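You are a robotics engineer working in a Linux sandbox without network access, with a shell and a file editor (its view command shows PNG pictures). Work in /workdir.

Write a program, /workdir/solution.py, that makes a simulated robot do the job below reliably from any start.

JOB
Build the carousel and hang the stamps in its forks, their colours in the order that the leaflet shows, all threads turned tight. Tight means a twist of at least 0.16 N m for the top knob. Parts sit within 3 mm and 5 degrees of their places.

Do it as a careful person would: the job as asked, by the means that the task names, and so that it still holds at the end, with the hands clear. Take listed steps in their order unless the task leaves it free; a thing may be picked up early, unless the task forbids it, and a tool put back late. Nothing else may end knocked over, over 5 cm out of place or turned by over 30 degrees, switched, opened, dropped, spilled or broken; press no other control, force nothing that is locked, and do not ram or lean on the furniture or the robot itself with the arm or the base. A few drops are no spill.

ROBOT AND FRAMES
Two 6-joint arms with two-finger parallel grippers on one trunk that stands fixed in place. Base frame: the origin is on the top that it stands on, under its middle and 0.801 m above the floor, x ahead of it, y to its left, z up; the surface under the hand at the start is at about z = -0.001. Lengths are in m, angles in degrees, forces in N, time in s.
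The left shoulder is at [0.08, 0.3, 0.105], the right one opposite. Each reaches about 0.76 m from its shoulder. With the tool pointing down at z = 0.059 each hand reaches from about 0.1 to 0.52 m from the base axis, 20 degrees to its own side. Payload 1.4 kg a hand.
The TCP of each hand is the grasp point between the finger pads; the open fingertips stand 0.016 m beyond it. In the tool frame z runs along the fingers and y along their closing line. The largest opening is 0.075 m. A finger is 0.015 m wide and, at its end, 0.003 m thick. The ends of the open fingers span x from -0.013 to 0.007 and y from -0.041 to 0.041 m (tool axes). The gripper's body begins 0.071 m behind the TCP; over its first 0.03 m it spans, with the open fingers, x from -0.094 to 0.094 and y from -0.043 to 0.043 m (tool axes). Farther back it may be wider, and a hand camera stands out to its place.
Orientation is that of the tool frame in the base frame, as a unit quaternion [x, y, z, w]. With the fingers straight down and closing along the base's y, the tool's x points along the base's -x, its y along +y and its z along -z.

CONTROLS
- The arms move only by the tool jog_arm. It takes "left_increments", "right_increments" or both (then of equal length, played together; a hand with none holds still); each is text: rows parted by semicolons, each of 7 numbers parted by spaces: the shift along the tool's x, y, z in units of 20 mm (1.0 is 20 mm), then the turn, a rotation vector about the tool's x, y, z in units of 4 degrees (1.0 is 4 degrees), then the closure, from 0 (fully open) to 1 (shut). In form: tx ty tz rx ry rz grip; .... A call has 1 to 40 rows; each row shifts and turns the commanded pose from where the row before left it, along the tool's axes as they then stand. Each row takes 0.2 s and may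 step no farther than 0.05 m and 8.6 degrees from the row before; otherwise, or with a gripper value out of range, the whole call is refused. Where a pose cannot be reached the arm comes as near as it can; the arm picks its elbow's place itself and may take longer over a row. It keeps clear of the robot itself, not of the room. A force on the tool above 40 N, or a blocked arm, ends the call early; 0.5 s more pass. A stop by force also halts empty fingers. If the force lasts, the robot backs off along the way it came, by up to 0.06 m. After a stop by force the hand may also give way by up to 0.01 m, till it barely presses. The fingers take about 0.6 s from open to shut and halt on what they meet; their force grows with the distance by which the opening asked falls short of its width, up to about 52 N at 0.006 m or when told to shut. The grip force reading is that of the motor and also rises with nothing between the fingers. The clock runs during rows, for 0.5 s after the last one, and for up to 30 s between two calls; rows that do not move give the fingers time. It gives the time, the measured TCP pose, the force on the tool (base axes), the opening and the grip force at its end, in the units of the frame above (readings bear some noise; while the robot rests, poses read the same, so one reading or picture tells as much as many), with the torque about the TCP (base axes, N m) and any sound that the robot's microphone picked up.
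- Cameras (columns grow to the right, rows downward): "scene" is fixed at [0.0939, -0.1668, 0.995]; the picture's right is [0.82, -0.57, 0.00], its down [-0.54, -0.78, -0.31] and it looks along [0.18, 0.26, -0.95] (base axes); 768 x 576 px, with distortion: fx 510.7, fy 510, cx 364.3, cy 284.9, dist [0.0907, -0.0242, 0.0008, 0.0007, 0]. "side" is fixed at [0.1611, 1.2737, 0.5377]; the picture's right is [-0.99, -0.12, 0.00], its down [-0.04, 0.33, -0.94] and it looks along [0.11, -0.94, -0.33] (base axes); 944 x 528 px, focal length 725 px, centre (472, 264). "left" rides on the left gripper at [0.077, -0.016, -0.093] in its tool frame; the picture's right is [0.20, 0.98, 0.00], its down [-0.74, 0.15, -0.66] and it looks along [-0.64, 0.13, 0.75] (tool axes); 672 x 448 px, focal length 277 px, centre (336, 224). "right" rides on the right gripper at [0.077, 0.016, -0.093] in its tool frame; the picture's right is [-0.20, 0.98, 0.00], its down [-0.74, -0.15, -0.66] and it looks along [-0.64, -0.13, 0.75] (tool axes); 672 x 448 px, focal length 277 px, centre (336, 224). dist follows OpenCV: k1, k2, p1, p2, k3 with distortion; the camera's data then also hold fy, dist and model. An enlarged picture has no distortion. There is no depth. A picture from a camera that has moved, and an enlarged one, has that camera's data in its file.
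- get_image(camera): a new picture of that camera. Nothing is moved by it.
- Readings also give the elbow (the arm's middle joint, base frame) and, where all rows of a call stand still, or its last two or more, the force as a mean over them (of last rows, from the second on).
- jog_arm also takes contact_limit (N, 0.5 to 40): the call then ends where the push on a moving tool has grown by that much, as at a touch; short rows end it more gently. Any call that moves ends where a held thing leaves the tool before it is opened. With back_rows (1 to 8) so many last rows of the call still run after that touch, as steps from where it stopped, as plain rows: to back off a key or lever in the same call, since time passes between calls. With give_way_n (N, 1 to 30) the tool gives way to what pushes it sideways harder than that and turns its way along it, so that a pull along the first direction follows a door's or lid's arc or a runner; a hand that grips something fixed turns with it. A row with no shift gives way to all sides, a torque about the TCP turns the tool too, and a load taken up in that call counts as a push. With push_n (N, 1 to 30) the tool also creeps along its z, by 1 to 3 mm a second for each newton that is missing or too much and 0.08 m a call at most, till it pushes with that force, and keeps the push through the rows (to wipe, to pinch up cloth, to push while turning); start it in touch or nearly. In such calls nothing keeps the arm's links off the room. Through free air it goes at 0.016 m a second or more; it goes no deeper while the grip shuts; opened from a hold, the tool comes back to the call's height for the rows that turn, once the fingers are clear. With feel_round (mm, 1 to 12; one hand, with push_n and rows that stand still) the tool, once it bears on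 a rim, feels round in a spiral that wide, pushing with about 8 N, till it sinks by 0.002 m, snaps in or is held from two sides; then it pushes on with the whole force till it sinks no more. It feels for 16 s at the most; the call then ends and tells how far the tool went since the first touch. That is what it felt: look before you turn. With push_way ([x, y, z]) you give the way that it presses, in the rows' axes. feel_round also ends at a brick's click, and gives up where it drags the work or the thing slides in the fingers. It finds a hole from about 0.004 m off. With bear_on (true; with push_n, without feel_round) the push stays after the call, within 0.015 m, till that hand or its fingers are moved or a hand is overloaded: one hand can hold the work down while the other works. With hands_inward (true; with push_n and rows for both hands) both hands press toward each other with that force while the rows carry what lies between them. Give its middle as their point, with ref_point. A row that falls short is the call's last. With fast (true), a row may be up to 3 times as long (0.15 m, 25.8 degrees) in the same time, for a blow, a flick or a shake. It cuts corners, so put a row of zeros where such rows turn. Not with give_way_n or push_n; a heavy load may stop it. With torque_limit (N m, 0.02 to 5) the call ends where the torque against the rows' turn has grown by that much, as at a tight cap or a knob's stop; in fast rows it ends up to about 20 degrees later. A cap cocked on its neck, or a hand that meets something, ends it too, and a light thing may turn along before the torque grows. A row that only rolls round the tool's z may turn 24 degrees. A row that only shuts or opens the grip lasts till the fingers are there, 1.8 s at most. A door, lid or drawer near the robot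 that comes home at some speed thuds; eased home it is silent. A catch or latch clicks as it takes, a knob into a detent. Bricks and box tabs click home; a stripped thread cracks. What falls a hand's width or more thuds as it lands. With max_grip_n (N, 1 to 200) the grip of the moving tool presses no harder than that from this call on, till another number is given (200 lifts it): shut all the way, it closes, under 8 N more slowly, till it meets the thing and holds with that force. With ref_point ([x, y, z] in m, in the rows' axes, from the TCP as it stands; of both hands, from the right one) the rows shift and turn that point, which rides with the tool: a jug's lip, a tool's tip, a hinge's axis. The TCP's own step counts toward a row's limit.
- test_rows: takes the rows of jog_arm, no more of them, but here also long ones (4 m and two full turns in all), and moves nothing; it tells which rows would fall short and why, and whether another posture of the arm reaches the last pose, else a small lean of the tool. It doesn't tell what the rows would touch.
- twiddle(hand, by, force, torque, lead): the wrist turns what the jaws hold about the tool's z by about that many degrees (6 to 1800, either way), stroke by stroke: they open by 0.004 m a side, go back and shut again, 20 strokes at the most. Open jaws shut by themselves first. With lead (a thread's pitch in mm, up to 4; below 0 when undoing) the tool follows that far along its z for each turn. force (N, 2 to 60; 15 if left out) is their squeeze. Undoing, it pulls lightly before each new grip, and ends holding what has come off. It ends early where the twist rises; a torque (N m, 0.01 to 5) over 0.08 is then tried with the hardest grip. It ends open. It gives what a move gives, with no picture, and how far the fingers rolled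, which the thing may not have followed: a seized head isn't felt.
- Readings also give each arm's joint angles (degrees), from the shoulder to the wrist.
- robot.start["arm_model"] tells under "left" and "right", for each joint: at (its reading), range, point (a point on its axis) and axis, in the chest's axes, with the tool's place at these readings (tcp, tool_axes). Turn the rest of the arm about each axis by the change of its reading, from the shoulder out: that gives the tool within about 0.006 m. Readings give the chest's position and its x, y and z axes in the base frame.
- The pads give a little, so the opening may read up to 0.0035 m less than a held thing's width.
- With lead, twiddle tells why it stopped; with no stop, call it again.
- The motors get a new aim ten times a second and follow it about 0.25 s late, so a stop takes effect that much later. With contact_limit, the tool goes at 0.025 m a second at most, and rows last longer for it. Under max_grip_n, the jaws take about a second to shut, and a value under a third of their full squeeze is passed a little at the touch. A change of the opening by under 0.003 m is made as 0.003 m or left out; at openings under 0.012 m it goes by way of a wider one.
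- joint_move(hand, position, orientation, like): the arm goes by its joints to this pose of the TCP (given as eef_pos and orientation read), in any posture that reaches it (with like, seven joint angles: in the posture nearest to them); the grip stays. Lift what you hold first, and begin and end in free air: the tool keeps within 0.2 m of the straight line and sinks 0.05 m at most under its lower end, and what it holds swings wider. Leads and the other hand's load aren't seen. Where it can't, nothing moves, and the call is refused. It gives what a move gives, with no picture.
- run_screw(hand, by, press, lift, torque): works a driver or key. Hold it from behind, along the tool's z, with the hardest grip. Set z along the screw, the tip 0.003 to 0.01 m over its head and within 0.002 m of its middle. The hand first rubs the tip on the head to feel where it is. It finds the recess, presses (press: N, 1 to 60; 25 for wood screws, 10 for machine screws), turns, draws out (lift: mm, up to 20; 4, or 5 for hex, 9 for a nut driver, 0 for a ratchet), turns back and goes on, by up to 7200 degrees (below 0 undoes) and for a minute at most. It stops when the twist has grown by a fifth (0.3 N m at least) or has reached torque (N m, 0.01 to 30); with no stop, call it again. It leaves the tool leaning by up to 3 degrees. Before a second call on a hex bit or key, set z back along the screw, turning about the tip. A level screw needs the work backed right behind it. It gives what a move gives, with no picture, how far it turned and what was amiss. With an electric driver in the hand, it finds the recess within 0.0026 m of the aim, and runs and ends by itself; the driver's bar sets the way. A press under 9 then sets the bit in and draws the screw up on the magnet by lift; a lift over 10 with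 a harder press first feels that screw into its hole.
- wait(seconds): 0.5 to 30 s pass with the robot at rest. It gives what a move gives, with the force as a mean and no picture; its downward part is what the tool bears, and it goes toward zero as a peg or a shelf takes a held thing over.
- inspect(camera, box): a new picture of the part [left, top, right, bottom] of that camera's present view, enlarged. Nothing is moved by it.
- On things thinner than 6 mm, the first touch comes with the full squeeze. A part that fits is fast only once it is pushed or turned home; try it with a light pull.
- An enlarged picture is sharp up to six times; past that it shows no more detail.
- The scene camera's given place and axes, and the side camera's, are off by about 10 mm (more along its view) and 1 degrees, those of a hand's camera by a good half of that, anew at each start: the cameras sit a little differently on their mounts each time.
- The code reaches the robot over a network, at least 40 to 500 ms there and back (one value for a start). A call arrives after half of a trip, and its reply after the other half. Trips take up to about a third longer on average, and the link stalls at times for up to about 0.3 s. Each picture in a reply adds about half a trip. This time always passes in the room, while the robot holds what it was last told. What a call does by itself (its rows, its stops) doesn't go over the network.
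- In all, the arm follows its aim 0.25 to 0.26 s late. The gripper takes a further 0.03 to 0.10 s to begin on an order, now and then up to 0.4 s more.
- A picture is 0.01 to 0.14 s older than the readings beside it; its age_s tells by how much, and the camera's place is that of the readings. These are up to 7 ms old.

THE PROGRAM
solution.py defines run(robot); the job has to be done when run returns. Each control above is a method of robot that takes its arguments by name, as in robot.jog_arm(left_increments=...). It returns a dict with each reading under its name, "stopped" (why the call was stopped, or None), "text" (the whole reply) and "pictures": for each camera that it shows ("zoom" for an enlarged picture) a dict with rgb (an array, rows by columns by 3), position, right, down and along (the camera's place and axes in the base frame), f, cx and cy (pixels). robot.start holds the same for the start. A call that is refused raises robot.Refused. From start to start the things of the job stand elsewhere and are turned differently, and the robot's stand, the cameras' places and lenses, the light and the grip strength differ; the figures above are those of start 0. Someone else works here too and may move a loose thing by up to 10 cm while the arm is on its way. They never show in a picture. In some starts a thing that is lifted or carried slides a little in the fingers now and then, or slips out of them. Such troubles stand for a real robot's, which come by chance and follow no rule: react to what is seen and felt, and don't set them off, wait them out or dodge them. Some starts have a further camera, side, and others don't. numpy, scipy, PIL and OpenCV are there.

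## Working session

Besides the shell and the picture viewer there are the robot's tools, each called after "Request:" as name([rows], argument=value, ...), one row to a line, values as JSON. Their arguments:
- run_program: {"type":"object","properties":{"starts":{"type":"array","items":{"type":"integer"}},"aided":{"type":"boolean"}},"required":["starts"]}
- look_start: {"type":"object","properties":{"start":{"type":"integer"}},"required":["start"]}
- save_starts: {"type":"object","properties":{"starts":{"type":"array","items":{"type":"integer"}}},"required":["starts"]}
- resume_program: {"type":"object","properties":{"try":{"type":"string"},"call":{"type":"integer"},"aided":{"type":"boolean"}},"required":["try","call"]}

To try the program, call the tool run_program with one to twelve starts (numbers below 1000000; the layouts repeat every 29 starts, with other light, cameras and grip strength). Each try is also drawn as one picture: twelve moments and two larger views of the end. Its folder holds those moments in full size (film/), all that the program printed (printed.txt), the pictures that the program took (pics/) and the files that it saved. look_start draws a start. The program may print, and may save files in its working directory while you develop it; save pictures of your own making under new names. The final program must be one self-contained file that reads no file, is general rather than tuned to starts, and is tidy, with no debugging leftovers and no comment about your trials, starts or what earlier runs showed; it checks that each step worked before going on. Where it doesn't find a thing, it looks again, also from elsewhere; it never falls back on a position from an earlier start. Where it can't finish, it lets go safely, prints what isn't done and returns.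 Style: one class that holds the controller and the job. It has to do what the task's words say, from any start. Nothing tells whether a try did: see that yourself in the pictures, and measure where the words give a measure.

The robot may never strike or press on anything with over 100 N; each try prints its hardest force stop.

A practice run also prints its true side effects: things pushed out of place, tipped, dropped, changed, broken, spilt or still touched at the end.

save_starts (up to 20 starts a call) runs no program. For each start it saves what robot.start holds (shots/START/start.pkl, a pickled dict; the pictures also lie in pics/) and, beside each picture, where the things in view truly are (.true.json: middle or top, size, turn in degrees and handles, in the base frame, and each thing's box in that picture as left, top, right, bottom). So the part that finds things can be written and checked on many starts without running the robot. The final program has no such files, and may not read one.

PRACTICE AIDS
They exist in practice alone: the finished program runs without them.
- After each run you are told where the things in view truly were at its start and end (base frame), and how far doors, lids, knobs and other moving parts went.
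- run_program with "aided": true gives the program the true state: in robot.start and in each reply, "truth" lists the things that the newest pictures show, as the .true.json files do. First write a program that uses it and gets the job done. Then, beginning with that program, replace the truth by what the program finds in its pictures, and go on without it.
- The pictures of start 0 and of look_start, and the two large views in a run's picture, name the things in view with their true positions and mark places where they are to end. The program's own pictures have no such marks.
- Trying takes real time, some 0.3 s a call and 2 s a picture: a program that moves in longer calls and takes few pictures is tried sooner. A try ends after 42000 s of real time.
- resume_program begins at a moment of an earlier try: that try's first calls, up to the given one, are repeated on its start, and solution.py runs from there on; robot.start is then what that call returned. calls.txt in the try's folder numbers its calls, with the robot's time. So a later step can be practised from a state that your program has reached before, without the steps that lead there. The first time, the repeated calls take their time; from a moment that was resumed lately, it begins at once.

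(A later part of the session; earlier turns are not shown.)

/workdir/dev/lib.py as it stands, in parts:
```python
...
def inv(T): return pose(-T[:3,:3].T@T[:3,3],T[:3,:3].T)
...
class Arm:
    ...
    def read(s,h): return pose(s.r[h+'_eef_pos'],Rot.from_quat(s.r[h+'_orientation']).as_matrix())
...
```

View /workdir/dev/m1.png

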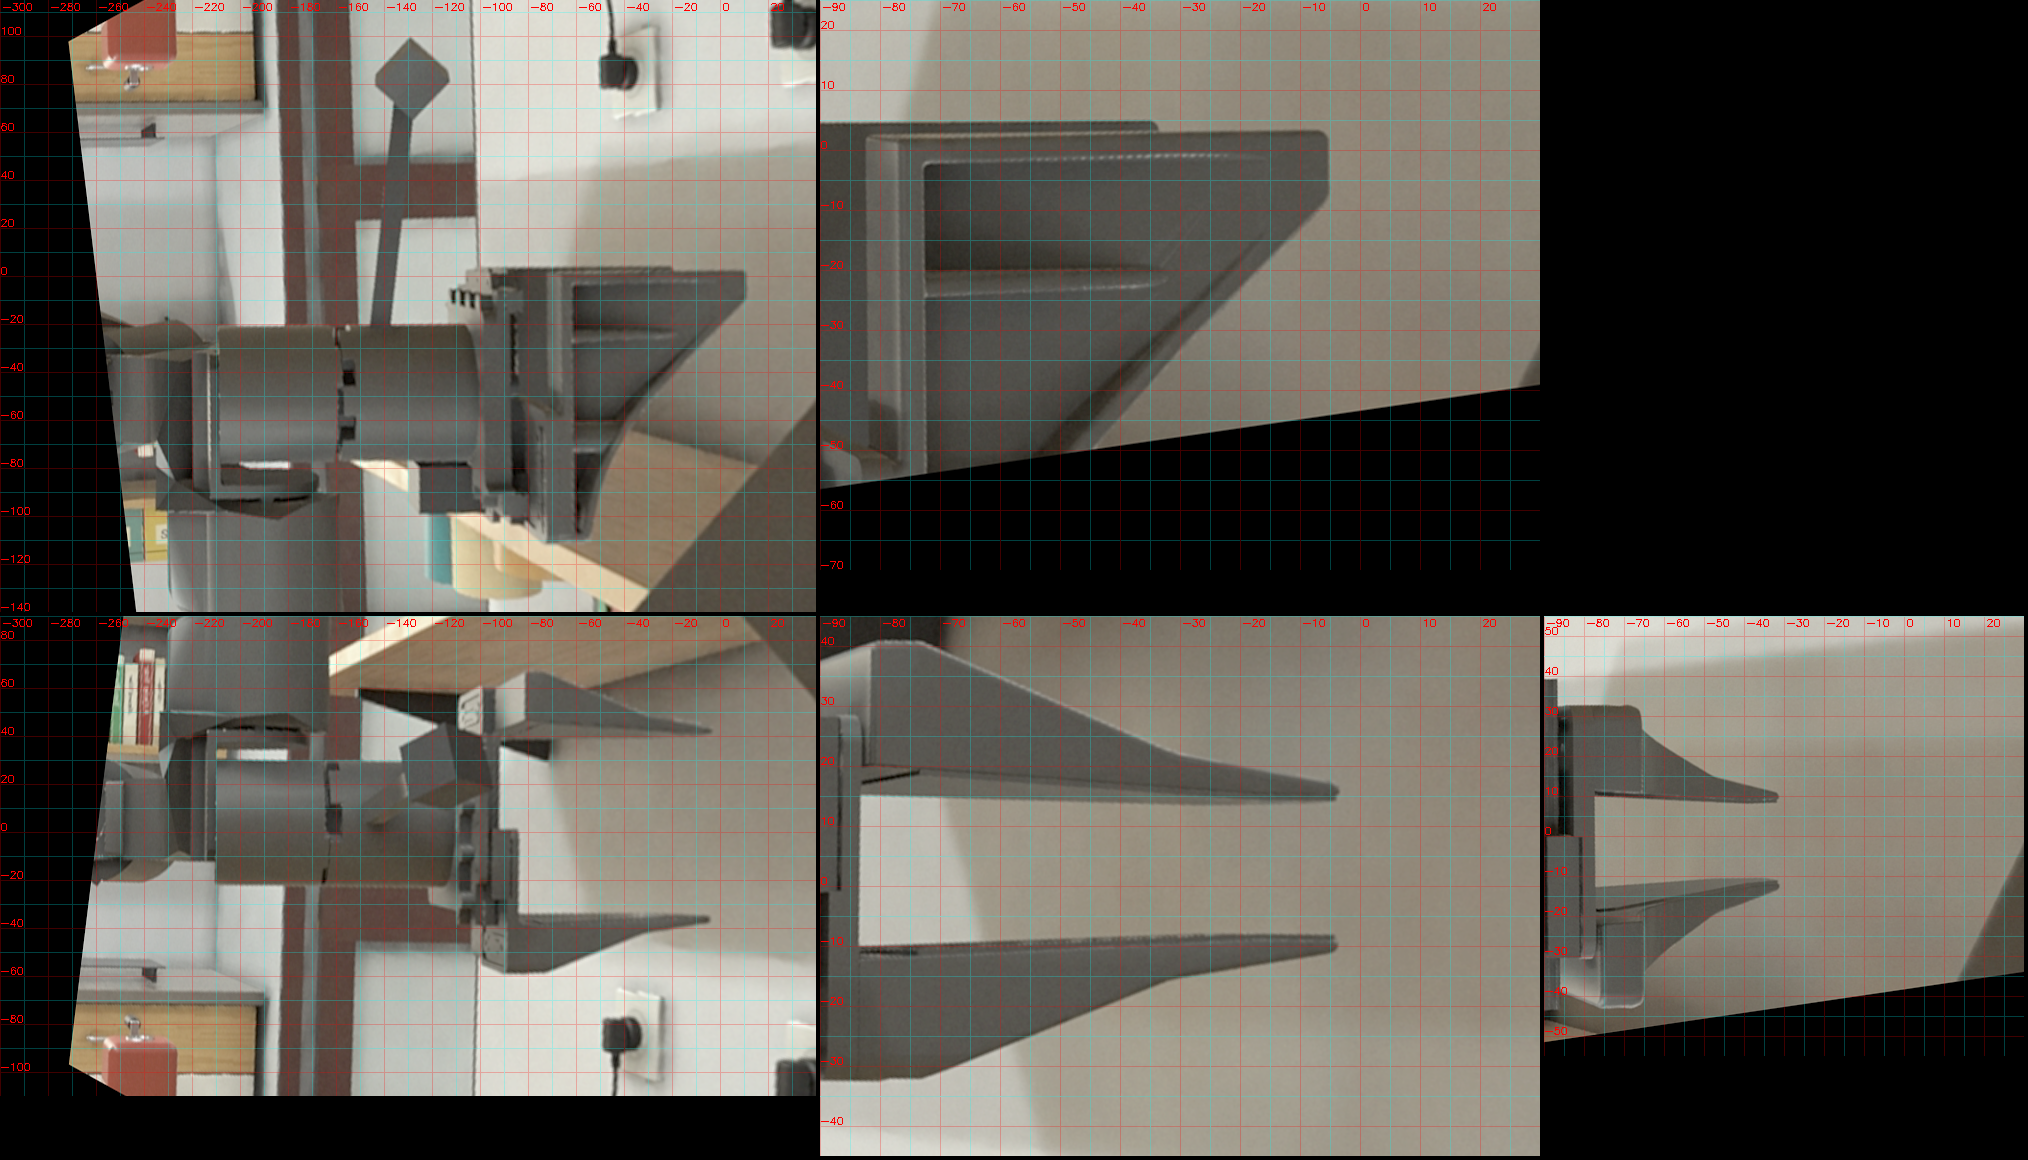

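```bash
cd /workdir; mkdir -p src; cat > src/00_head.py <<'EOF'
"""Build the stamp carousel and hang the stamps in the order that the leaflet shows.

The program calibrates its cameras and arms against each other, finds the parts
with the scene camera, reads the leaflet and then takes the leaflet's steps in
order. Every grasp and every fit is guided and checked by matching the parts'
outlines in the pictures of the two hand cameras.

Lengths are in metres and angles in degrees; the shapes are drawn in millimetres.
A pose is a 4 x 4 matrix in the base frame.
"""
from functools import lru_cache
from itertools import combinations, product
from types import SimpleNamespace as Record

import cv2
import numpy as np
from numpy.linalg import inv, norm
from scipy.optimize import linear_sum_assignment
from scipy.spatial import ConvexHull, cKDTree
from scipy.spatial.transform import Rotation

MM = 0.001
X, Y, UP = np.eye(3)

# The robot.
SIDE = {"left": 1, "right": -1}
OTHER = {"left": "right", "right": "left"}
JOINT_RANGE = np.array([[-148, 148], [-88, 118], [28, 175], [-88, 88], [2, 178], [-118, 118]])
UPPER_ARM, FOREARM, FOREARM_BEND, WRIST = 0.264, 0.2523, 13.76, 0.0741
TOOL_SIDE, TOOL_LENGTH = 0.044, 0.1663
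FULL_OPENING = 0.075

# The kit.
BOARD = 0.008
BOSS, ROD_TOP = 0.021, 0.207
TUBE, HUB, PLATE = 0.068, 0.018, 0.003
UNDER_HEAD = 0.048
PITCH = 0.00125
FORKS = {"large wheel": 6, "small wheel": 4}
FORK_RADIUS = {"large wheel": 0.072, "small wheel": 0.041}


# ---------------------------------------------------------------------- poses

def unit(v):
    v = np.asarray(v, float)
    return v / np.maximum(norm(v, axis=-1, keepdims=True), 1e-12)


def wrap(angle, period=360):
    return (angle + period / 2) % period - period / 2


def bearing(v):
    return np.degrees(np.arctan2(v[1], v[0]))


def heading(angle):
    return np.array([np.cos(np.radians(angle)), np.sin(np.radians(angle)), 0])


def shift(v):
    pose = np.eye(4)
    pose[:3, 3] = v
    return pose


def turn(axis, angle, about=(0, 0, 0)):
    """A turn about an axis through a point."""
    pose = np.eye(4)
    pose[:3, :3] = cv2.Rodrigues(unit(axis) * np.radians(angle))[0]
    pose[:3, 3] = about - pose[:3, :3] @ about
    return pose


def apply(pose, points):
    return np.asarray(points) @ pose[:3, :3].T + pose[:3, 3]


def nudge(pose, step):
    """The pose shifted by step[:3] and turned on the spot by the rotation vector step[3:]."""
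    return shift(step[:3]) @ turn(step[3:], norm(step[3:]), pose[:3, 3]) @ pose


def offset(pose, goal):
    """The step by which nudge takes the pose to the goal."""
    spin = Rotation.from_matrix(goal[:3, :3] @ pose[:3, :3].T).as_rotvec(degrees=True)
    return np.r_[goal[:3, 3] - pose[:3, 3], spin]


def lean(pose):
    return np.degrees(np.arccos(np.clip(pose[2, 2], -1, 1)))


def upright(pose):
    """The pose turned by the shortest way till its z points up."""
    return turn(np.cross(pose[:3, 2], UP), lean(pose), pose[:3, 3]) @ pose


def tool_pose(point, facing, tilt, roll=0):
    """The tool at a point, facing a bearing, its fingers raised by tilt from straight down."""
    return shift(point) @ turn(UP, facing) @ turn(Y, 180 - tilt) @ turn(UP, roll)


# ----------------------------------------------------------------- kinematics

def arm_base(hand):
    return np.array([0.06, 0.3 * SIDE[hand], 0.105])


def arm_frames(hand, joints):
    """The frame at each joint, with the tool's pose last, and the joints' axes."""
    side, pose, frames, axes = SIDE[hand], shift(arm_base(hand)), [], []
    links = [(-side * UP, 0.02 * X), (Y, UPPER_ARM * UP),
             (Y, apply(turn(Y, -FOREARM_BEND), FOREARM * UP)), (Y, WRIST * UP),
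             (-side * X, 0 * X), (-side * UP, TOOL_SIDE * X + TOOL_LENGTH * UP)]
    for (axis, link), angle in zip(links, joints - np.array([0, 0, 0, 0, 90, 0])):
        pose = pose @ turn(axis, angle)
        frames.append(pose)
        axes.append(pose[:3, :3] @ axis)
        pose = pose @ shift(link)
    return np.array(frames + [pose]), np.array(axes)


def arm_joints(hand, pose):
    """The six joint angles that bring the tool to a pose."""
    side, (across, _, along, place) = SIDE[hand], pose[:3].T
    wrist = place - TOOL_SIDE * across - TOOL_LENGTH * along - arm_base(hand)
    out, left = heading(bearing(wrist)), heading(bearing(wrist) + 90)
    pitch = np.arctan2(along @ out, -along[2])
    yaw = np.arcsin(np.clip(along @ left, -1, 1))
    reach = wrist @ out - 0.02 - WRIST * np.sin(pitch)
    height = wrist[2] + WRIST * np.cos(pitch)
    fold = (reach ** 2 + height ** 2 - UPPER_ARM ** 2 - FOREARM ** 2) / (2 * UPPER_ARM * FOREARM)
    bend = np.arccos(np.clip(fold, -1, 1))
    shoulder = np.arctan2(reach, height) - np.arctan2(FOREARM * np.sin(bend),
                                                      UPPER_ARM + FOREARM * np.cos(bend))
    elbow = bend + np.radians(FOREARM_BEND)
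    back = -out * np.cos(pitch) - UP * np.sin(pitch)
    roll = np.arctan2(-back @ pose[:3, 1], back @ across)
    return np.degrees([-side * np.radians(bearing(wrist)), shoulder, elbow,
                       np.pi - pitch - shoulder - elbow, np.pi / 2 + side * yaw, -side * roll])


def joint_margin(joints):
    return min((joints - JOINT_RANGE[:, 0]).min(), (JOINT_RANGE[:, 1] - joints).min())


EOF
cat > dev/caltest.py <<'EOF'
import sys,pickle,time
exec(open('/workdir/src/00_head.py').read())
np.set_printoptions(suppress=True,precision=2,linewidth=170)
def camT(p):
    T=shift(p['position']); T[:3,:3]=Rotation.from_matrix(np.stack([p['right'],p['down'],p['along']],1)).as_matrix(); return T
def load(d):
    L=pickle.load(open(d+'/log.pkl','rb'));V=[]
    sift=cv2.SIFT_create(1500,contrastThreshold=0.012,enable_precise_upscale=True)
    for l in L:
        if not(l['cam'] in SIDE and l['box'] is None or (l['cam']=='scene' and l['box'] is not None)): continue
        p=l['pic'];h=l['cam'];k,de=sift.detectAndCompute(cv2.cvtColor(p['rgb'],cv2.COLOR_RGB2GRAY),None)
        uv=np.array([a.pt for a in k])+0.5
        v=Record(cam=h,uv=uv,de=np.sqrt(de/de.sum(1,keepdims=True)),rays=np.c_[(uv-[p['cx'],p['cy']])/p['f'],np.ones(len(uv))],T=camT(p),f=p['f'])
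        if h in SIDE:
            T=shift(l['r'][h+'_eef_pos']);T[:3,:3]=Rotation.from_quat(l['r'][h+'_orientation']).as_matrix(); v.tool=T
        V.append(v)
    mount={}
    for h in SIDE:
        Ms=[inv(v.tool)@v.T for v in V if v.cam==h]; mount[h]=nudge(Ms[0],np.median([offset(Ms[0],m) for m in Ms],0))
        print(h,mount[h][:3,3]*1000,mount[h][:3,:3].T.ravel()*100)
        for v in V:
            if v.cam==h: v.tool=v.T@inv(mount[h]); v.q=arm_joints(h,v.tool); assert np.abs(arm_frames(h,v.q)[0][-1]-v.tool).max()<1e-6
    M=[]
    for i,j in combinations(range(len(V)),2):
        a,b=V[i],V[j]
        if norm(a.T[:3,3]-b.T[:3,3])<0.03: continue
        S=a.de@b.de.T;best=S.argmax(1);s1=S.max(1);S[np.arange(len(S)),best]=-1;s2=S.max(1)
        g=np.where((1-s1<0.6*(1-s2))&(norm(a.uv-b.uv[best],axis=1)>4))[0]
        if len(g)<12: continue
        E,m=cv2.findEssentialMat(a.rays[g,:2].copy(),b.rays[best[g],:2].copy(),np.eye(3),cv2.USAC_FAST,0.99,0.003,300)
        if m is None or m.sum()<12: continue
        g=np.random.permutation(g[m.ravel()>0])[:60]
        M.append(np.c_[np.full(len(g),i),np.full(len(g),j),a.rays[g],b.rays[best[g]]])
    for v in V: del v.de,v.uv,v.rays
    pickle.dump((V,mount,np.vstack(M)),open(d+'/match.pkl','wb'))
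def taus(h,q):
    F,A=arm_frames(h,q);P=F[:,:3,3]
    Ms=[(1.0,(P[1]+P[2])/2,1),(0.9,(P[2]+P[3])/2,2),(0.45,P[3]*.5+P[4]*.5,3),(0.35,P[4],4),(0.7,apply(F[-1],[-0.04,0,-0.09]),5)]
    return np.array([sum(A[j]@np.cross(c-P[j],[0,0,-9.8*m]) for m,c,k in Ms if k>=j) for j in range(6)])
def solve(d,flex=0,play=0,base=0,gain=0,foc=0,sub=None,show=True):
    V,mount,M=pickle.load(open(d+'/match.pkl','rb'))
    if sub is not None:
        keep=np.array([v.cam=='scene' or i in sub for i,v in enumerate(V)]); M=M[keep[M[:,0].astype(int)]&keep[M[:,1].astype(int)]]
    for v in V:
        if v.cam in SIDE: v.tau=taus(v.cam,v.q)
    i,j=M[:,:2].astype(int).T;f=np.array([min(v.f,800) for v in V])
    sg=np.r_[[0.006]*3,[0.7]*3,[1,1,1,3,3,3],np.array([0,.2,.2,1,2,2])*flex,np.array([0,0,0,.3,.3,.3])*play,np.array([.003]*3+[.5,.5,0])*base,[gain]*6,[foc]*3]
    n=len(sg);sg=np.r_[[0.012]*3,[1]*3,[foc]*3,sg,sg];act=np.where(sg>0)[0]
    def cams(x):
        T=[];K=[]
        for v in V:
            if v.cam=='scene': T.append(nudge(v.T,x[:6]));K.append(x[6:9]);continue
            p=x[9:9+n] if v.cam=='left' else x[9+n:]
            q=v.q+p[6:12]+p[12:18]*v.tau+p[18:24]*np.tanh(v.tau/0.05)+p[30:36]*np.radians(v.q-[0,0,90,70,90,0])
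            B=shift(arm_base(v.cam))
            T.append(nudge(B,p[24:30])@inv(B)@arm_frames(v.cam,q)[0][-1]@nudge(mount[v.cam],p[:6]));K.append(p[36:39])
        return np.array(T),np.array(K)
    def res(x):
        T,K=cams(x)
        def rr(r,k): r=r.copy(); r[:,:2]=r[:,:2]*(1+k[:,:1]+k[:,1:2]*(r[:,:2]**2).sum(1,keepdims=True)); return r
        a=np.einsum('nij,nj->ni',T[i,:3,:3],rr(M[:,2:5],K[i]));b=np.einsum('nij,nj->ni',T[j,:3,:3],rr(M[:,5:8],K[j]));w=T[j,:3,3]-T[i,:3,3]
        la=np.cross(b,w);lb=np.cross(w,a)
        ga=np.einsum('nij,ni->nj',T[i,:3,:2],la)/f[i,None];gb=np.einsum('nij,ni->nj',T[j,:3,:2],lb)/f[j,None]
        return (a*la).sum(1)/np.sqrt((ga**2+gb**2).sum(1))
    x=np.zeros(len(sg))
    for sc in (20,10,5,2.5,1.2,0.6,0.4,0.4,0.4):
        r=res(x);J=np.stack([(res(x+np.eye(len(x))[k]*sg[k]*1e-3)-r)*1e3 for k in act],1);w=1/(1+(r/sc)**2)**2/sc**2
        x[act]-=np.linalg.solve(J.T@(J*w[:,None])+np.eye(len(act)),J.T@(w*r)+x[act]/sg[act])*sg[act]
    r=res(x)
    if show: print(d[-3:],'flex',flex,'play',play,'base',base,'gain',gain,'foc',foc,len(r),'med %.3f in %.3f'%(np.median(np.abs(r)),(np.abs(r)<0.5).mean()))
    return x,n,cams(x)[0]
if __name__=='__main__':
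  for d in sys.argv[1:]:
    load(d)
    for kw in ({},dict(flex=1),dict(play=1),dict(flex=1,play=1),dict(base=1),dict(gain=0.5),dict(foc=0.01),dict(flex=1,play=1,base=1,gain=0.5,foc=0.01)):
        x,n,_=solve(d,**kw)
    print(' scene',x[:3]*1000,x[3:6],x[6:8]*100)
    for p in (x[9:9+n],x[9+n:]): print('  m',p[:3]*1000,p[3:6],'o',p[6:12],'fl',p[13:18],'pl',p[21:24],'b',p[24:27]*1000,p[27:29],'g',p[30:36],'f',p[36:38]*100)
EOF
time python3 dev/caltest.py runs/004_start0 runs/004_start1 runs/004_start12
```

```text
left [ 77.76 -15.9  -94.35] [ 20.31  97.92   0.02 -73.86  15.33 -65.64 -64.28  13.32  75.44]
right [ 76.88  16.14 -94.49] [-20.27  97.92   0.04 -73.93 -15.28 -65.59 -64.22 -13.32  75.49]
rt0 flex 0 play 0 base 0 gain 0 foc 0 19057 med 0.797 in 0.375
rt0 flex 1 play 0 base 0 gain 0 foc 0 19057 med 0.738 in 0.392
rt0 flex 0 play 1 base 0 gain 0 foc 0 19057 med 0.733 in 0.387
rt0 flex 1 play 1 base 0 gain 0 foc 0 19057 med 0.711 in 0.395
rt0 flex 0 play 0 base 1 gain 0 foc 0 19057 med 0.739 in 0.396
rt0 flex 0 play 0 base 0 gain 0.5 foc 0 19057 med 0.731 in 0.397
rt0 flex 0 play 0 base 0 gain 0 foc 0.01 19057 med 0.787 in 0.373
rt0 flex 1 play 1 base 1 gain 0.5 foc 0.01 19057 med 0.648 in 0.432
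 scene [13.3  -0.61  4.37] [0.34 0.27 0.85] [1.03 0.22]
  m [ 3.97 -3.61  0.85] [-0.23 -0.38 -0.02] o [-1.24 -0.33  1.44  2.45  1.26  2.1 ] fl [ 0.21 -0.14  0.68  0.07  0.98] pl [0.19 0.13 0.45] b [ 2.85 -0.26 -2.12] [ 0.05 -0.31] g [ 0.07 -0.93  0.45  0.85  0.04  0.1 ] f [-0.01  0.25]
  m [ 1.04  0.36 -4.53] [-0.28 -0.23 -0.08] o [ 1.45  0.36 -0.06 -1.51  0.58 -1.39] fl [ 0.06 -0.    0.23 -0.03  0.54] pl [0.06 0.16 0.27] b [-3.69  0.3   1.85] [ 0.45 -0.11] g [ 0.08 -0.17  0.11 -0.1  -0.12 -0.09] f [0.35 0.2 ]
left [ 77.74 -15.97 -94.34] [ 20.19  97.94  -0.04 -73.83  15.19 -65.71 -64.35  13.3   75.38]
right [ 76.88  16.12 -94.42] [-20.4   97.9   -0.08 -73.8  -15.43 -65.7  -64.33 -13.35  75.39]
rt1 flex 0 play 0 base 0 gain 0 foc 0 14926 med 0.817 in 0.369
rt1 flex 1 play 0 base 0 gain 0 foc 0 14926 med 0.751 in 0.397
rt1 flex 0 play 1 base 0 gain 0 foc 0 14926 med 0.745 in 0.396
rt1 flex 1 play 1 base 0 gain 0 foc 0 14926 med 0.708 in 0.409
rt1 flex 0 play 0 base 1 gain 0 foc 0 14926 med 0.804 in 0.377
rt1 flex 0 play 0 base 0 gain 0.5 foc 0 14926 med 0.765 in 0.392
rt1 flex 0 play 0 base 0 gain 0 foc 0.01 14926 med 0.817 in 0.370
rt1 flex 1 play 1 base 1 gain 0.5 foc 0.01 14926 med 0.691 in 0.417
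 scene [0.32 3.23 7.18] [ 0.44  0.76 -0.59] [ 1.32 -0.29]
  m [-8.27 -5.92  7.96] [0.07 0.88 0.23] o [-0.28  0.71  0.29  0.27 -0.13 -0.49] fl [ 0.05  0.07  0.04 -1.52  0.68] pl [0.16 0.21 0.29] b [-0.75  1.26  0.91] [-0.23 -0.34] g [-0.19 -0.53 -0.33 -0.2  -0.58 -0.04] f [ 0.25 -0.25]
  m [-3.33 -2.45  7.91] [0.11 0.18 0.15] o [-0.59  0.13 -0.04  1.07 -2.12  1.72] fl [ 0.03 -0.07  0.24  0.79  0.85] pl [0.11 0.06 0.38] b [ 0.73 -1.46 -1.36] [-0.15  0.16] g [ 0.14  0.09  0.06 -0.3   0.15 -0.04] f [-0.2  -0.07]
left [ 77.74 -15.91 -94.36] [ 20.21  97.94  -0.03 -73.83  15.21 -65.71 -64.35  13.3   75.38]
right [ 76.95  16.16 -94.47] [-20.38  97.9   -0.   -73.8  -15.37 -65.7  -64.32 -13.39  75.39]
t12 flex 0 play 0 base 0 gain 0 foc 0 9642 med 0.718 in 0.372
t12 flex 1 play 0 base 0 gain 0 foc 0 9642 med 0.645 in 0.417
t12 flex 0 play 1 base 0 gain 0 foc 0 9642 med 0.626 in 0.426
t12 flex 1 play 1 base 0 gain 0 foc 0 9642 med 0.585 in 0.450
t12 flex 0 play 0 base 1 gain 0 foc 0 9642 med 0.688 in 0.393
t12 flex 0 play 0 base 0 gain 0.5 foc 0 9642 med 0.657 in 0.408
t12 flex 0 play 0 base 0 gain 0 foc 0.01 9642 med 0.714 in 0.377
t12 flex 1 play 1 base 1 gain 0.5 foc 0.01 9642 med 0.535 in 0.475
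 scene [ 1.22  4.83 13.13] [-0.53  0.86  1.02] [-0.68 -0.9 ]
  m [-7.65  6.79 -3.17] [0.72 0.04 0.05] o [-0.44  0.31 -0.84  1.49 -0.72 -3.8 ] fl [ 0.12  0.13 -0.36 -0.54  0.43] pl [0.18 0.23 0.18] b [ 1.41 -2.05  0.44] [-0.03 -0.56] g [-0.12 -1.08 -0.39 -0.37 -0.07 -0.01] f [0.23 0.08]
  m [-1.44  4.42 -1.91] [ 0.03  0.19 -0.06] o [ 0.07 -0.77 -1.24  1.05 -0.01  1.45] fl [ 0.13 -0.01 -0.11  0.05  0.94] pl [0.13 0.13 0.42] b [-1.48  1.74 -1.26] [0.11 0.4 ] g [ 0.1  -0.53 -0.12 -0.51 -0.25 -0.04] f [ 0.16 -0.28]
real	4m14.549s
user	6m7.973s
sys	0m2.475s
```

```bash
cd /workdir; python3 - <<'EOF'
import sys; sys.path.insert(0,'dev')
from caltest import *
L=pickle.load(open('runs/004_start1/log.pkl','rb'))
for h in SIDE:
  for l in [l for l in L if l['cam']==h][:9]:
    T=shift(l['r'][h+'_eef_pos']);T[:3,:3]=Rotation.from_quat(l['r'][h+'_orientation']).as_matrix()
    q=np.delete(l['r'][h+'_joint angles'],2);F=arm_frames(h,q)[0][-1]
    print(h,(inv(T)@camT(l['pic']))[:3,3]*1000,(inv(F)@camT(l['pic']))[:3,3]*1000,(inv(F)@T)[:3,3]*1000,offset(np.eye(4),inv(F)@T)[3:],l['r'][h+'_width'])
for s in (0,1,3,4):
  st=pickle.load(open(f'shots/{s}/start.pkl','rb'))
  for h in SIDE:
    m=st['arm_model'][h];T=shift(np.array(m['tcp'])+[0,0,.105]);T[:3,:3]=np.array(m['tool_axes']).T
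    F=arm_frames(h,np.delete(m['at'],2))[0][-1]
    print(s,h,(inv(T)@camT(st['pictures'][h]))[:3,3]*1000,(inv(F)@T)[:3,3]*1000,offset(np.eye(4),inv(F)@T)[3:])
EOF
```

```text
left [ 77.74 -16.29 -94.29] [ 77.64 -16.32 -94.69] [-0.17 -0.22 -0.42] [ 0.09 -0.03  0.03] 0.0751
left [ 77.78 -16.07 -94.13] [ 77.97 -15.9  -94.26] [ 0.19  0.11 -0.12] [-0.04  0.02  0.09] 0.0751
left [ 77.99 -16.   -94.22] [ 77.88 -16.28 -94.67] [ 0.05 -0.16 -0.33] [-0.03  0.09 -0.06] 0.0751
left [ 77.74 -16.19 -93.93] [ 77.61 -15.87 -94.44] [-0.27  0.31 -0.61] [-0.   -0.08  0.02] 0.0751
left [ 77.93 -16.04 -94.39] [ 77.93 -15.75 -94.55] [ 0.11  0.27 -0.06] [-0.03  0.08  0.05] 0.0751
left [ 77.92 -16.01 -94.33] [ 77.56 -16.06 -94.35] [-0.25 -0.07  0.07] [-0.02  0.07  0.04] 0.0751
left [ 77.64 -16.21 -94.53] [ 77.73 -16.03 -94.67] [-0.06  0.16 -0.26] [ 0.02 -0.09 -0.01] 0.0751
left [ 77.58 -15.81 -94.53] [ 78.22 -16.01 -94.45] [ 0.76 -0.04  0.16] [-0.07  0.07 -0.03] 0.0751
left [ 77.89 -16.05 -94.32] [ 77.61 -15.82 -94.48] [-0.43  0.17 -0.27] [ 0.04 -0.09 -0.01] 0.0751
right [ 76.88  15.87 -94.42] [ 76.63  16.04 -94.32] [-0.44  0.17 -0.05] [ 0.06 -0.1  -0.06] 0.0751
right [ 77.07  16.12 -94.42] [ 76.96  15.98 -94.26] [-0.04 -0.18  0.22] [ 0.08  0.05 -0.06] 0.0751
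right [ 76.94  16.29 -94.33] [ 77.06  16.44 -94.71] [ 0.07  0.16 -0.42] [ 0.01 -0.03 -0.03] 0.0751
right [ 77.2   16.39 -94.45] [ 77.19  16.32 -94.8 ] [ 0.09 -0.17 -0.28] [0.05 0.06 0.  ] 0.0751
right [ 76.95  16.27 -94.31] [ 76.91  16.15 -94.75] [-0.21 -0.24 -0.6 ] [ 0.1  -0.1  -0.04] 0.0751
right [ 76.86  16.64 -94.75] [ 77.    16.23 -94.62] [-0.02 -0.3   0.03] [-0.05 -0.09 -0.01] 0.0751
right [ 76.89  16.01 -94.29] [ 76.85  16.23 -94.52] [ 0.12  0.31 -0.08] [ 0.    0.11 -0.06] 0.0751
right [ 76.79  16.23 -94.73] [ 76.53  16.24 -94.79] [-0.5   0.23 -0.21] [-0.06 -0.13 -0.09] 0.0751
right [ 76.75  16.06 -94.45] [ 76.62  16.29 -94.55] [-0.29  0.21 -0.23] [ 0.03 -0.09 -0.02] 0.0751
0 left [ 77.76 -16.1  -94.33] [ 0.07 -0.01 -0.16] [ 0. -0. -0.]
0 right [ 76.98  16.3  -94.5 ] [ 0.02  0.02 -0.11] [ 0.   -0.   -0.01]
1 left [ 77.6  -15.98 -94.45] [ 0.05 -0.03 -0.17] [-0.01 -0.   -0.  ]
1 right [ 77.09  16.07 -94.54] [ 0.12 -0.   -0.1 ] [-0.  0.  0.]
3 left [ 77.62 -16.02 -94.33] [ 0.08 -0.04 -0.14] [-0.01 -0.   -0.01]
3 right [ 76.85  16.16 -94.44] [ 0.03  0.01 -0.13] [ 0.01 -0.01 -0.  ]
4 left [ 77.7  -15.89 -94.43] [ 0.06  0.06 -0.17] [ 0.   -0.01  0.  ]
4 right [ 76.9   16.13 -94.6 ] [ 0.09  0.04 -0.17] [ 0.01  0.   -0.  ]
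```

```bash
cd /workdir && ls -la . src dev runs && cat src/00_head.py
```

```text
.:
total 40
drwxr-xr-x  8 agent agent 4096 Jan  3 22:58 .
drwxr-xr-x 22 root  root  4096 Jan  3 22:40 ..
drwxr-xr-x  2 agent agent 4096 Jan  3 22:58 dev
drwxr-xr-x  2 agent agent 4096 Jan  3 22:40 pics
drwxr-xr-x 14 agent agent 4096 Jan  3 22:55 runs
drwxr-xr-x 16 agent agent 4096 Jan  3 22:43 shots
-rw-r--r--  1 agent agent 7062 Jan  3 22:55 solution.py
drwxr-xr-x  2 agent agent 4096 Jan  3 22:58 src
drwxr-xr-x  3 agent agent 4096 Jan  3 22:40 start0

dev:
total 3616
drwxr-xr-x 2 agent agent    4096 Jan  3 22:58 .
drwxr-xr-x 8 agent agent    4096 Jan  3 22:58 ..
-rw-r--r-- 1 agent agent    4971 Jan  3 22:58 caltest.py
-rw-r--r-- 1 agent agent    1943 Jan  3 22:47 e1.py
-rw-r--r-- 1 agent agent     903 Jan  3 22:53 e2.py
-rw-r--r-- 1 agent agent    1842 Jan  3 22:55 e3.py
-rw-r--r-- 1 agent agent    2633 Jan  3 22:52 fiterr.py
-rw-r--r-- 1 agent agent    5220 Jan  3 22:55 lib.py
-rw-r--r-- 1 agent agent 2227734 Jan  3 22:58 m1.png
-rw-r--r-- 1 agent agent 1412811 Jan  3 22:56 m2.png
-rw-r--r-- 1 agent agent     872 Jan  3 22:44 mont.py
-rw-r--r-- 1 agent agent    1249 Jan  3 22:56 rect.py
-rw-r--r-- 1 agent agent    4321 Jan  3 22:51 sfm.py
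-rw-r--r-- 1 agent agent    1007 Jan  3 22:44 summ.py

runs:
total 56
drwxr-xr-x 14 agent agent 4096 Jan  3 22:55 .
drwxr-xr-x  8 agent agent 4096 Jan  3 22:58 ..
drwxr-xr-x  4 agent agent 4096 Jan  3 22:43 002_start0
drwxr-xr-x  4 agent agent 4096 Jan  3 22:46 003_start0
drwxr-xr-x  4 agent agent 4096 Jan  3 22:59 004_start0
drwxr-xr-x  4 agent agent 4096 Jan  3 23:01 004_start1
drwxr-xr-x  4 agent agent 4096 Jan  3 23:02 004_start12
drwxr-xr-x  4 agent agent 4096 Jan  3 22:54 005_start4
drwxr-xr-x  4 agent agent 4096 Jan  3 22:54 005_start5
drwxr-xr-x  4 agent agent 4096 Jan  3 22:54 005_start6
drwxr-xr-x  4 agent agent 4096 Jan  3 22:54 005_start7
drwxr-xr-x  4 agent agent 4096 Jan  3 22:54 005_start8
drwxr-xr-x  4 agent agent 4096 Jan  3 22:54 005_start9
drwxr-xr-x  4 agent agent 4096 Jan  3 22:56 006_start0

src:
total 16
drwxr-xr-x 2 agent agent 4096 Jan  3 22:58 .
drwxr-xr-x 8 agent agent 4096 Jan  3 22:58 ..
-rw-r--r-- 1 agent agent 5240 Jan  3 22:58 00_head.py
"""Build the stamp carousel and hang the stamps in the order that the leaflet shows.

The program calibrates its cameras and arms against each other, finds the parts
with the scene camera, reads the leaflet and then takes the leaflet's steps in
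order. Every grasp and every fit is guided and checked by matching the parts'
outlines in the pictures of the two hand cameras.

Lengths are in metres and angles in degrees; the shapes are drawn in millimetres.
A pose is a 4 x 4 matrix in the base frame.
"""
from functools import lru_cache
from itertools import combinations, product
from types import SimpleNamespace as Record

import cv2
import numpy as np
from numpy.linalg import inv, norm
from scipy.optimize import linear_sum_assignment
from scipy.spatial import ConvexHull, cKDTree
from scipy.spatial.transform import Rotation

MM = 0.001
X, Y, UP = np.eye(3)

# The robot.
SIDE = {"left": 1, "right": -1}
OTHER = {"left": "right", "right": "left"}
JOINT_RANGE = np.array([[-148, 148], [-88, 118], [28, 175], [-88, 88], [2, 178], [-118, 118]])
UPPER_ARM, FOREARM, FOREARM_BEND, WRIST = 0.264, 0.2523, 13.76, 0.0741
TOOL_SIDE, TOOL_LENGTH = 0.044, 0.1663
FULL_OPENING = 0.075

# The kit.
BOARD = 0.008
BOSS, ROD_TOP = 0.021, 0.207
TUBE, HUB, PLATE = 0.068, 0.018, 0.003
UNDER_HEAD = 0.048
PITCH = 0.00125
FORKS = {"large wheel": 6, "small wheel": 4}
FORK_RADIUS = {"large wheel": 0.072, "small wheel": 0.041}


# ---------------------------------------------------------------------- poses

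def unit(v):
    v = np.asarray(v, float)
    return v / np.maximum(norm(v, axis=-1, keepdims=True), 1e-12)


def wrap(angle, period=360):
    return (angle + period / 2) % period - period / 2


def bearing(v):
    return np.degrees(np.arctan2(v[1], v[0]))


def heading(angle):
    return np.array([np.cos(np.radians(angle)), np.sin(np.radians(angle)), 0])


def shift(v):
    pose = np.eye(4)
    pose[:3, 3] = v
    return pose


def turn(axis, angle, about=(0, 0, 0)):
    """A turn about an axis through a point."""
    pose = np.eye(4)
    pose[:3, :3] = cv2.Rodrigues(unit(axis) * np.radians(angle))[0]
    pose[:3, 3] = about - pose[:3, :3] @ about
    return pose


def apply(pose, points):
    return np.asarray(points) @ pose[:3, :3].T + pose[:3, 3]


def nudge(pose, step):
    """The pose shifted by step[:3] and turned on the spot by the rotation vector step[3:]."""
    return shift(step[:3]) @ turn(step[3:], norm(step[3:]), pose[:3, 3]) @ pose


def offset(pose, goal):
    """The step by which nudge takes the pose to the goal."""
    spin = Rotation.from_matrix(goal[:3, :3] @ pose[:3, :3].T).as_rotvec(degrees=True)
    return np.r_[goal[:3, 3] - pose[:3, 3], spin]


def lean(pose):
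    return np.degrees(np.arccos(np.clip(pose[2, 2], -1, 1)))


def upright(pose):
    """The pose turned by the shortest way till its z points up."""
    return turn(np.cross(pose[:3, 2], UP), lean(pose), pose[:3, 3]) @ pose


def tool_pose(point, facing, tilt, roll=0):
    """The tool at a point, facing a bearing, its fingers raised by tilt from straight down."""
    return shift(point) @ turn(UP, facing) @ turn(Y, 180 - tilt) @ turn(UP, roll)


# ----------------------------------------------------------------- kinematics

def arm_base(hand):
    return np.array([0.06, 0.3 * SIDE[hand], 0.105])


def arm_frames(hand, joints):
    """The frame at each joint, with the tool's pose last, and the joints' axes."""
    side, pose, frames, axes = SIDE[hand], shift(arm_base(hand)), [], []
    links = [(-side * UP, 0.02 * X), (Y, UPPER_ARM * UP),
             (Y, apply(turn(Y, -FOREARM_BEND), FOREARM * UP)), (Y, WRIST * UP),
             (-side * X, 0 * X), (-side * UP, TOOL_SIDE * X + TOOL_LENGTH * UP)]
    for (axis, link), angle in zip(links, joints - np.array([0, 0, 0, 0, 90, 0])):
        pose = pose @ turn(axis, angle)
        frames.append(pose)
        axes.append(pose[:3, :3] @ axis)
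        pose = pose @ shift(link)
    return np.array(frames + [pose]), np.array(axes)


def arm_joints(hand, pose):
    """The six joint angles that bring the tool to a pose."""
    side, (across, _, along, place) = SIDE[hand], pose[:3].T
    wrist = place - TOOL_SIDE * across - TOOL_LENGTH * along - arm_base(hand)
    out, left = heading(bearing(wrist)), heading(bearing(wrist) + 90)
    pitch = np.arctan2(along @ out, -along[2])
    yaw = np.arcsin(np.clip(along @ left, -1, 1))
    reach = wrist @ out - 0.02 - WRIST * np.sin(pitch)
    height = wrist[2] + WRIST * np.cos(pitch)
    fold = (reach ** 2 + height ** 2 - UPPER_ARM ** 2 - FOREARM ** 2) / (2 * UPPER_ARM * FOREARM)
    bend = np.arccos(np.clip(fold, -1, 1))
    shoulder = np.arctan2(reach, height) - np.arctan2(FOREARM * np.sin(bend),
                                                      UPPER_ARM + FOREARM * np.cos(bend))
    elbow = bend + np.radians(FOREARM_BEND)
    back = -out * np.cos(pitch) - UP * np.sin(pitch)
    roll = np.arctan2(-back @ pose[:3, 1], back @ across)
    return np.degrees([-side * np.radians(bearing(wrist)), shoulder, elbow,
                       np.pi - pitch - shoulder - elbow, np.pi / 2 + side * yaw, -side * roll])


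def joint_margin(joints):
    return min((joints - JOINT_RANGE[:, 0]).min(), (JOINT_RANGE[:, 1] - joints).min())
```

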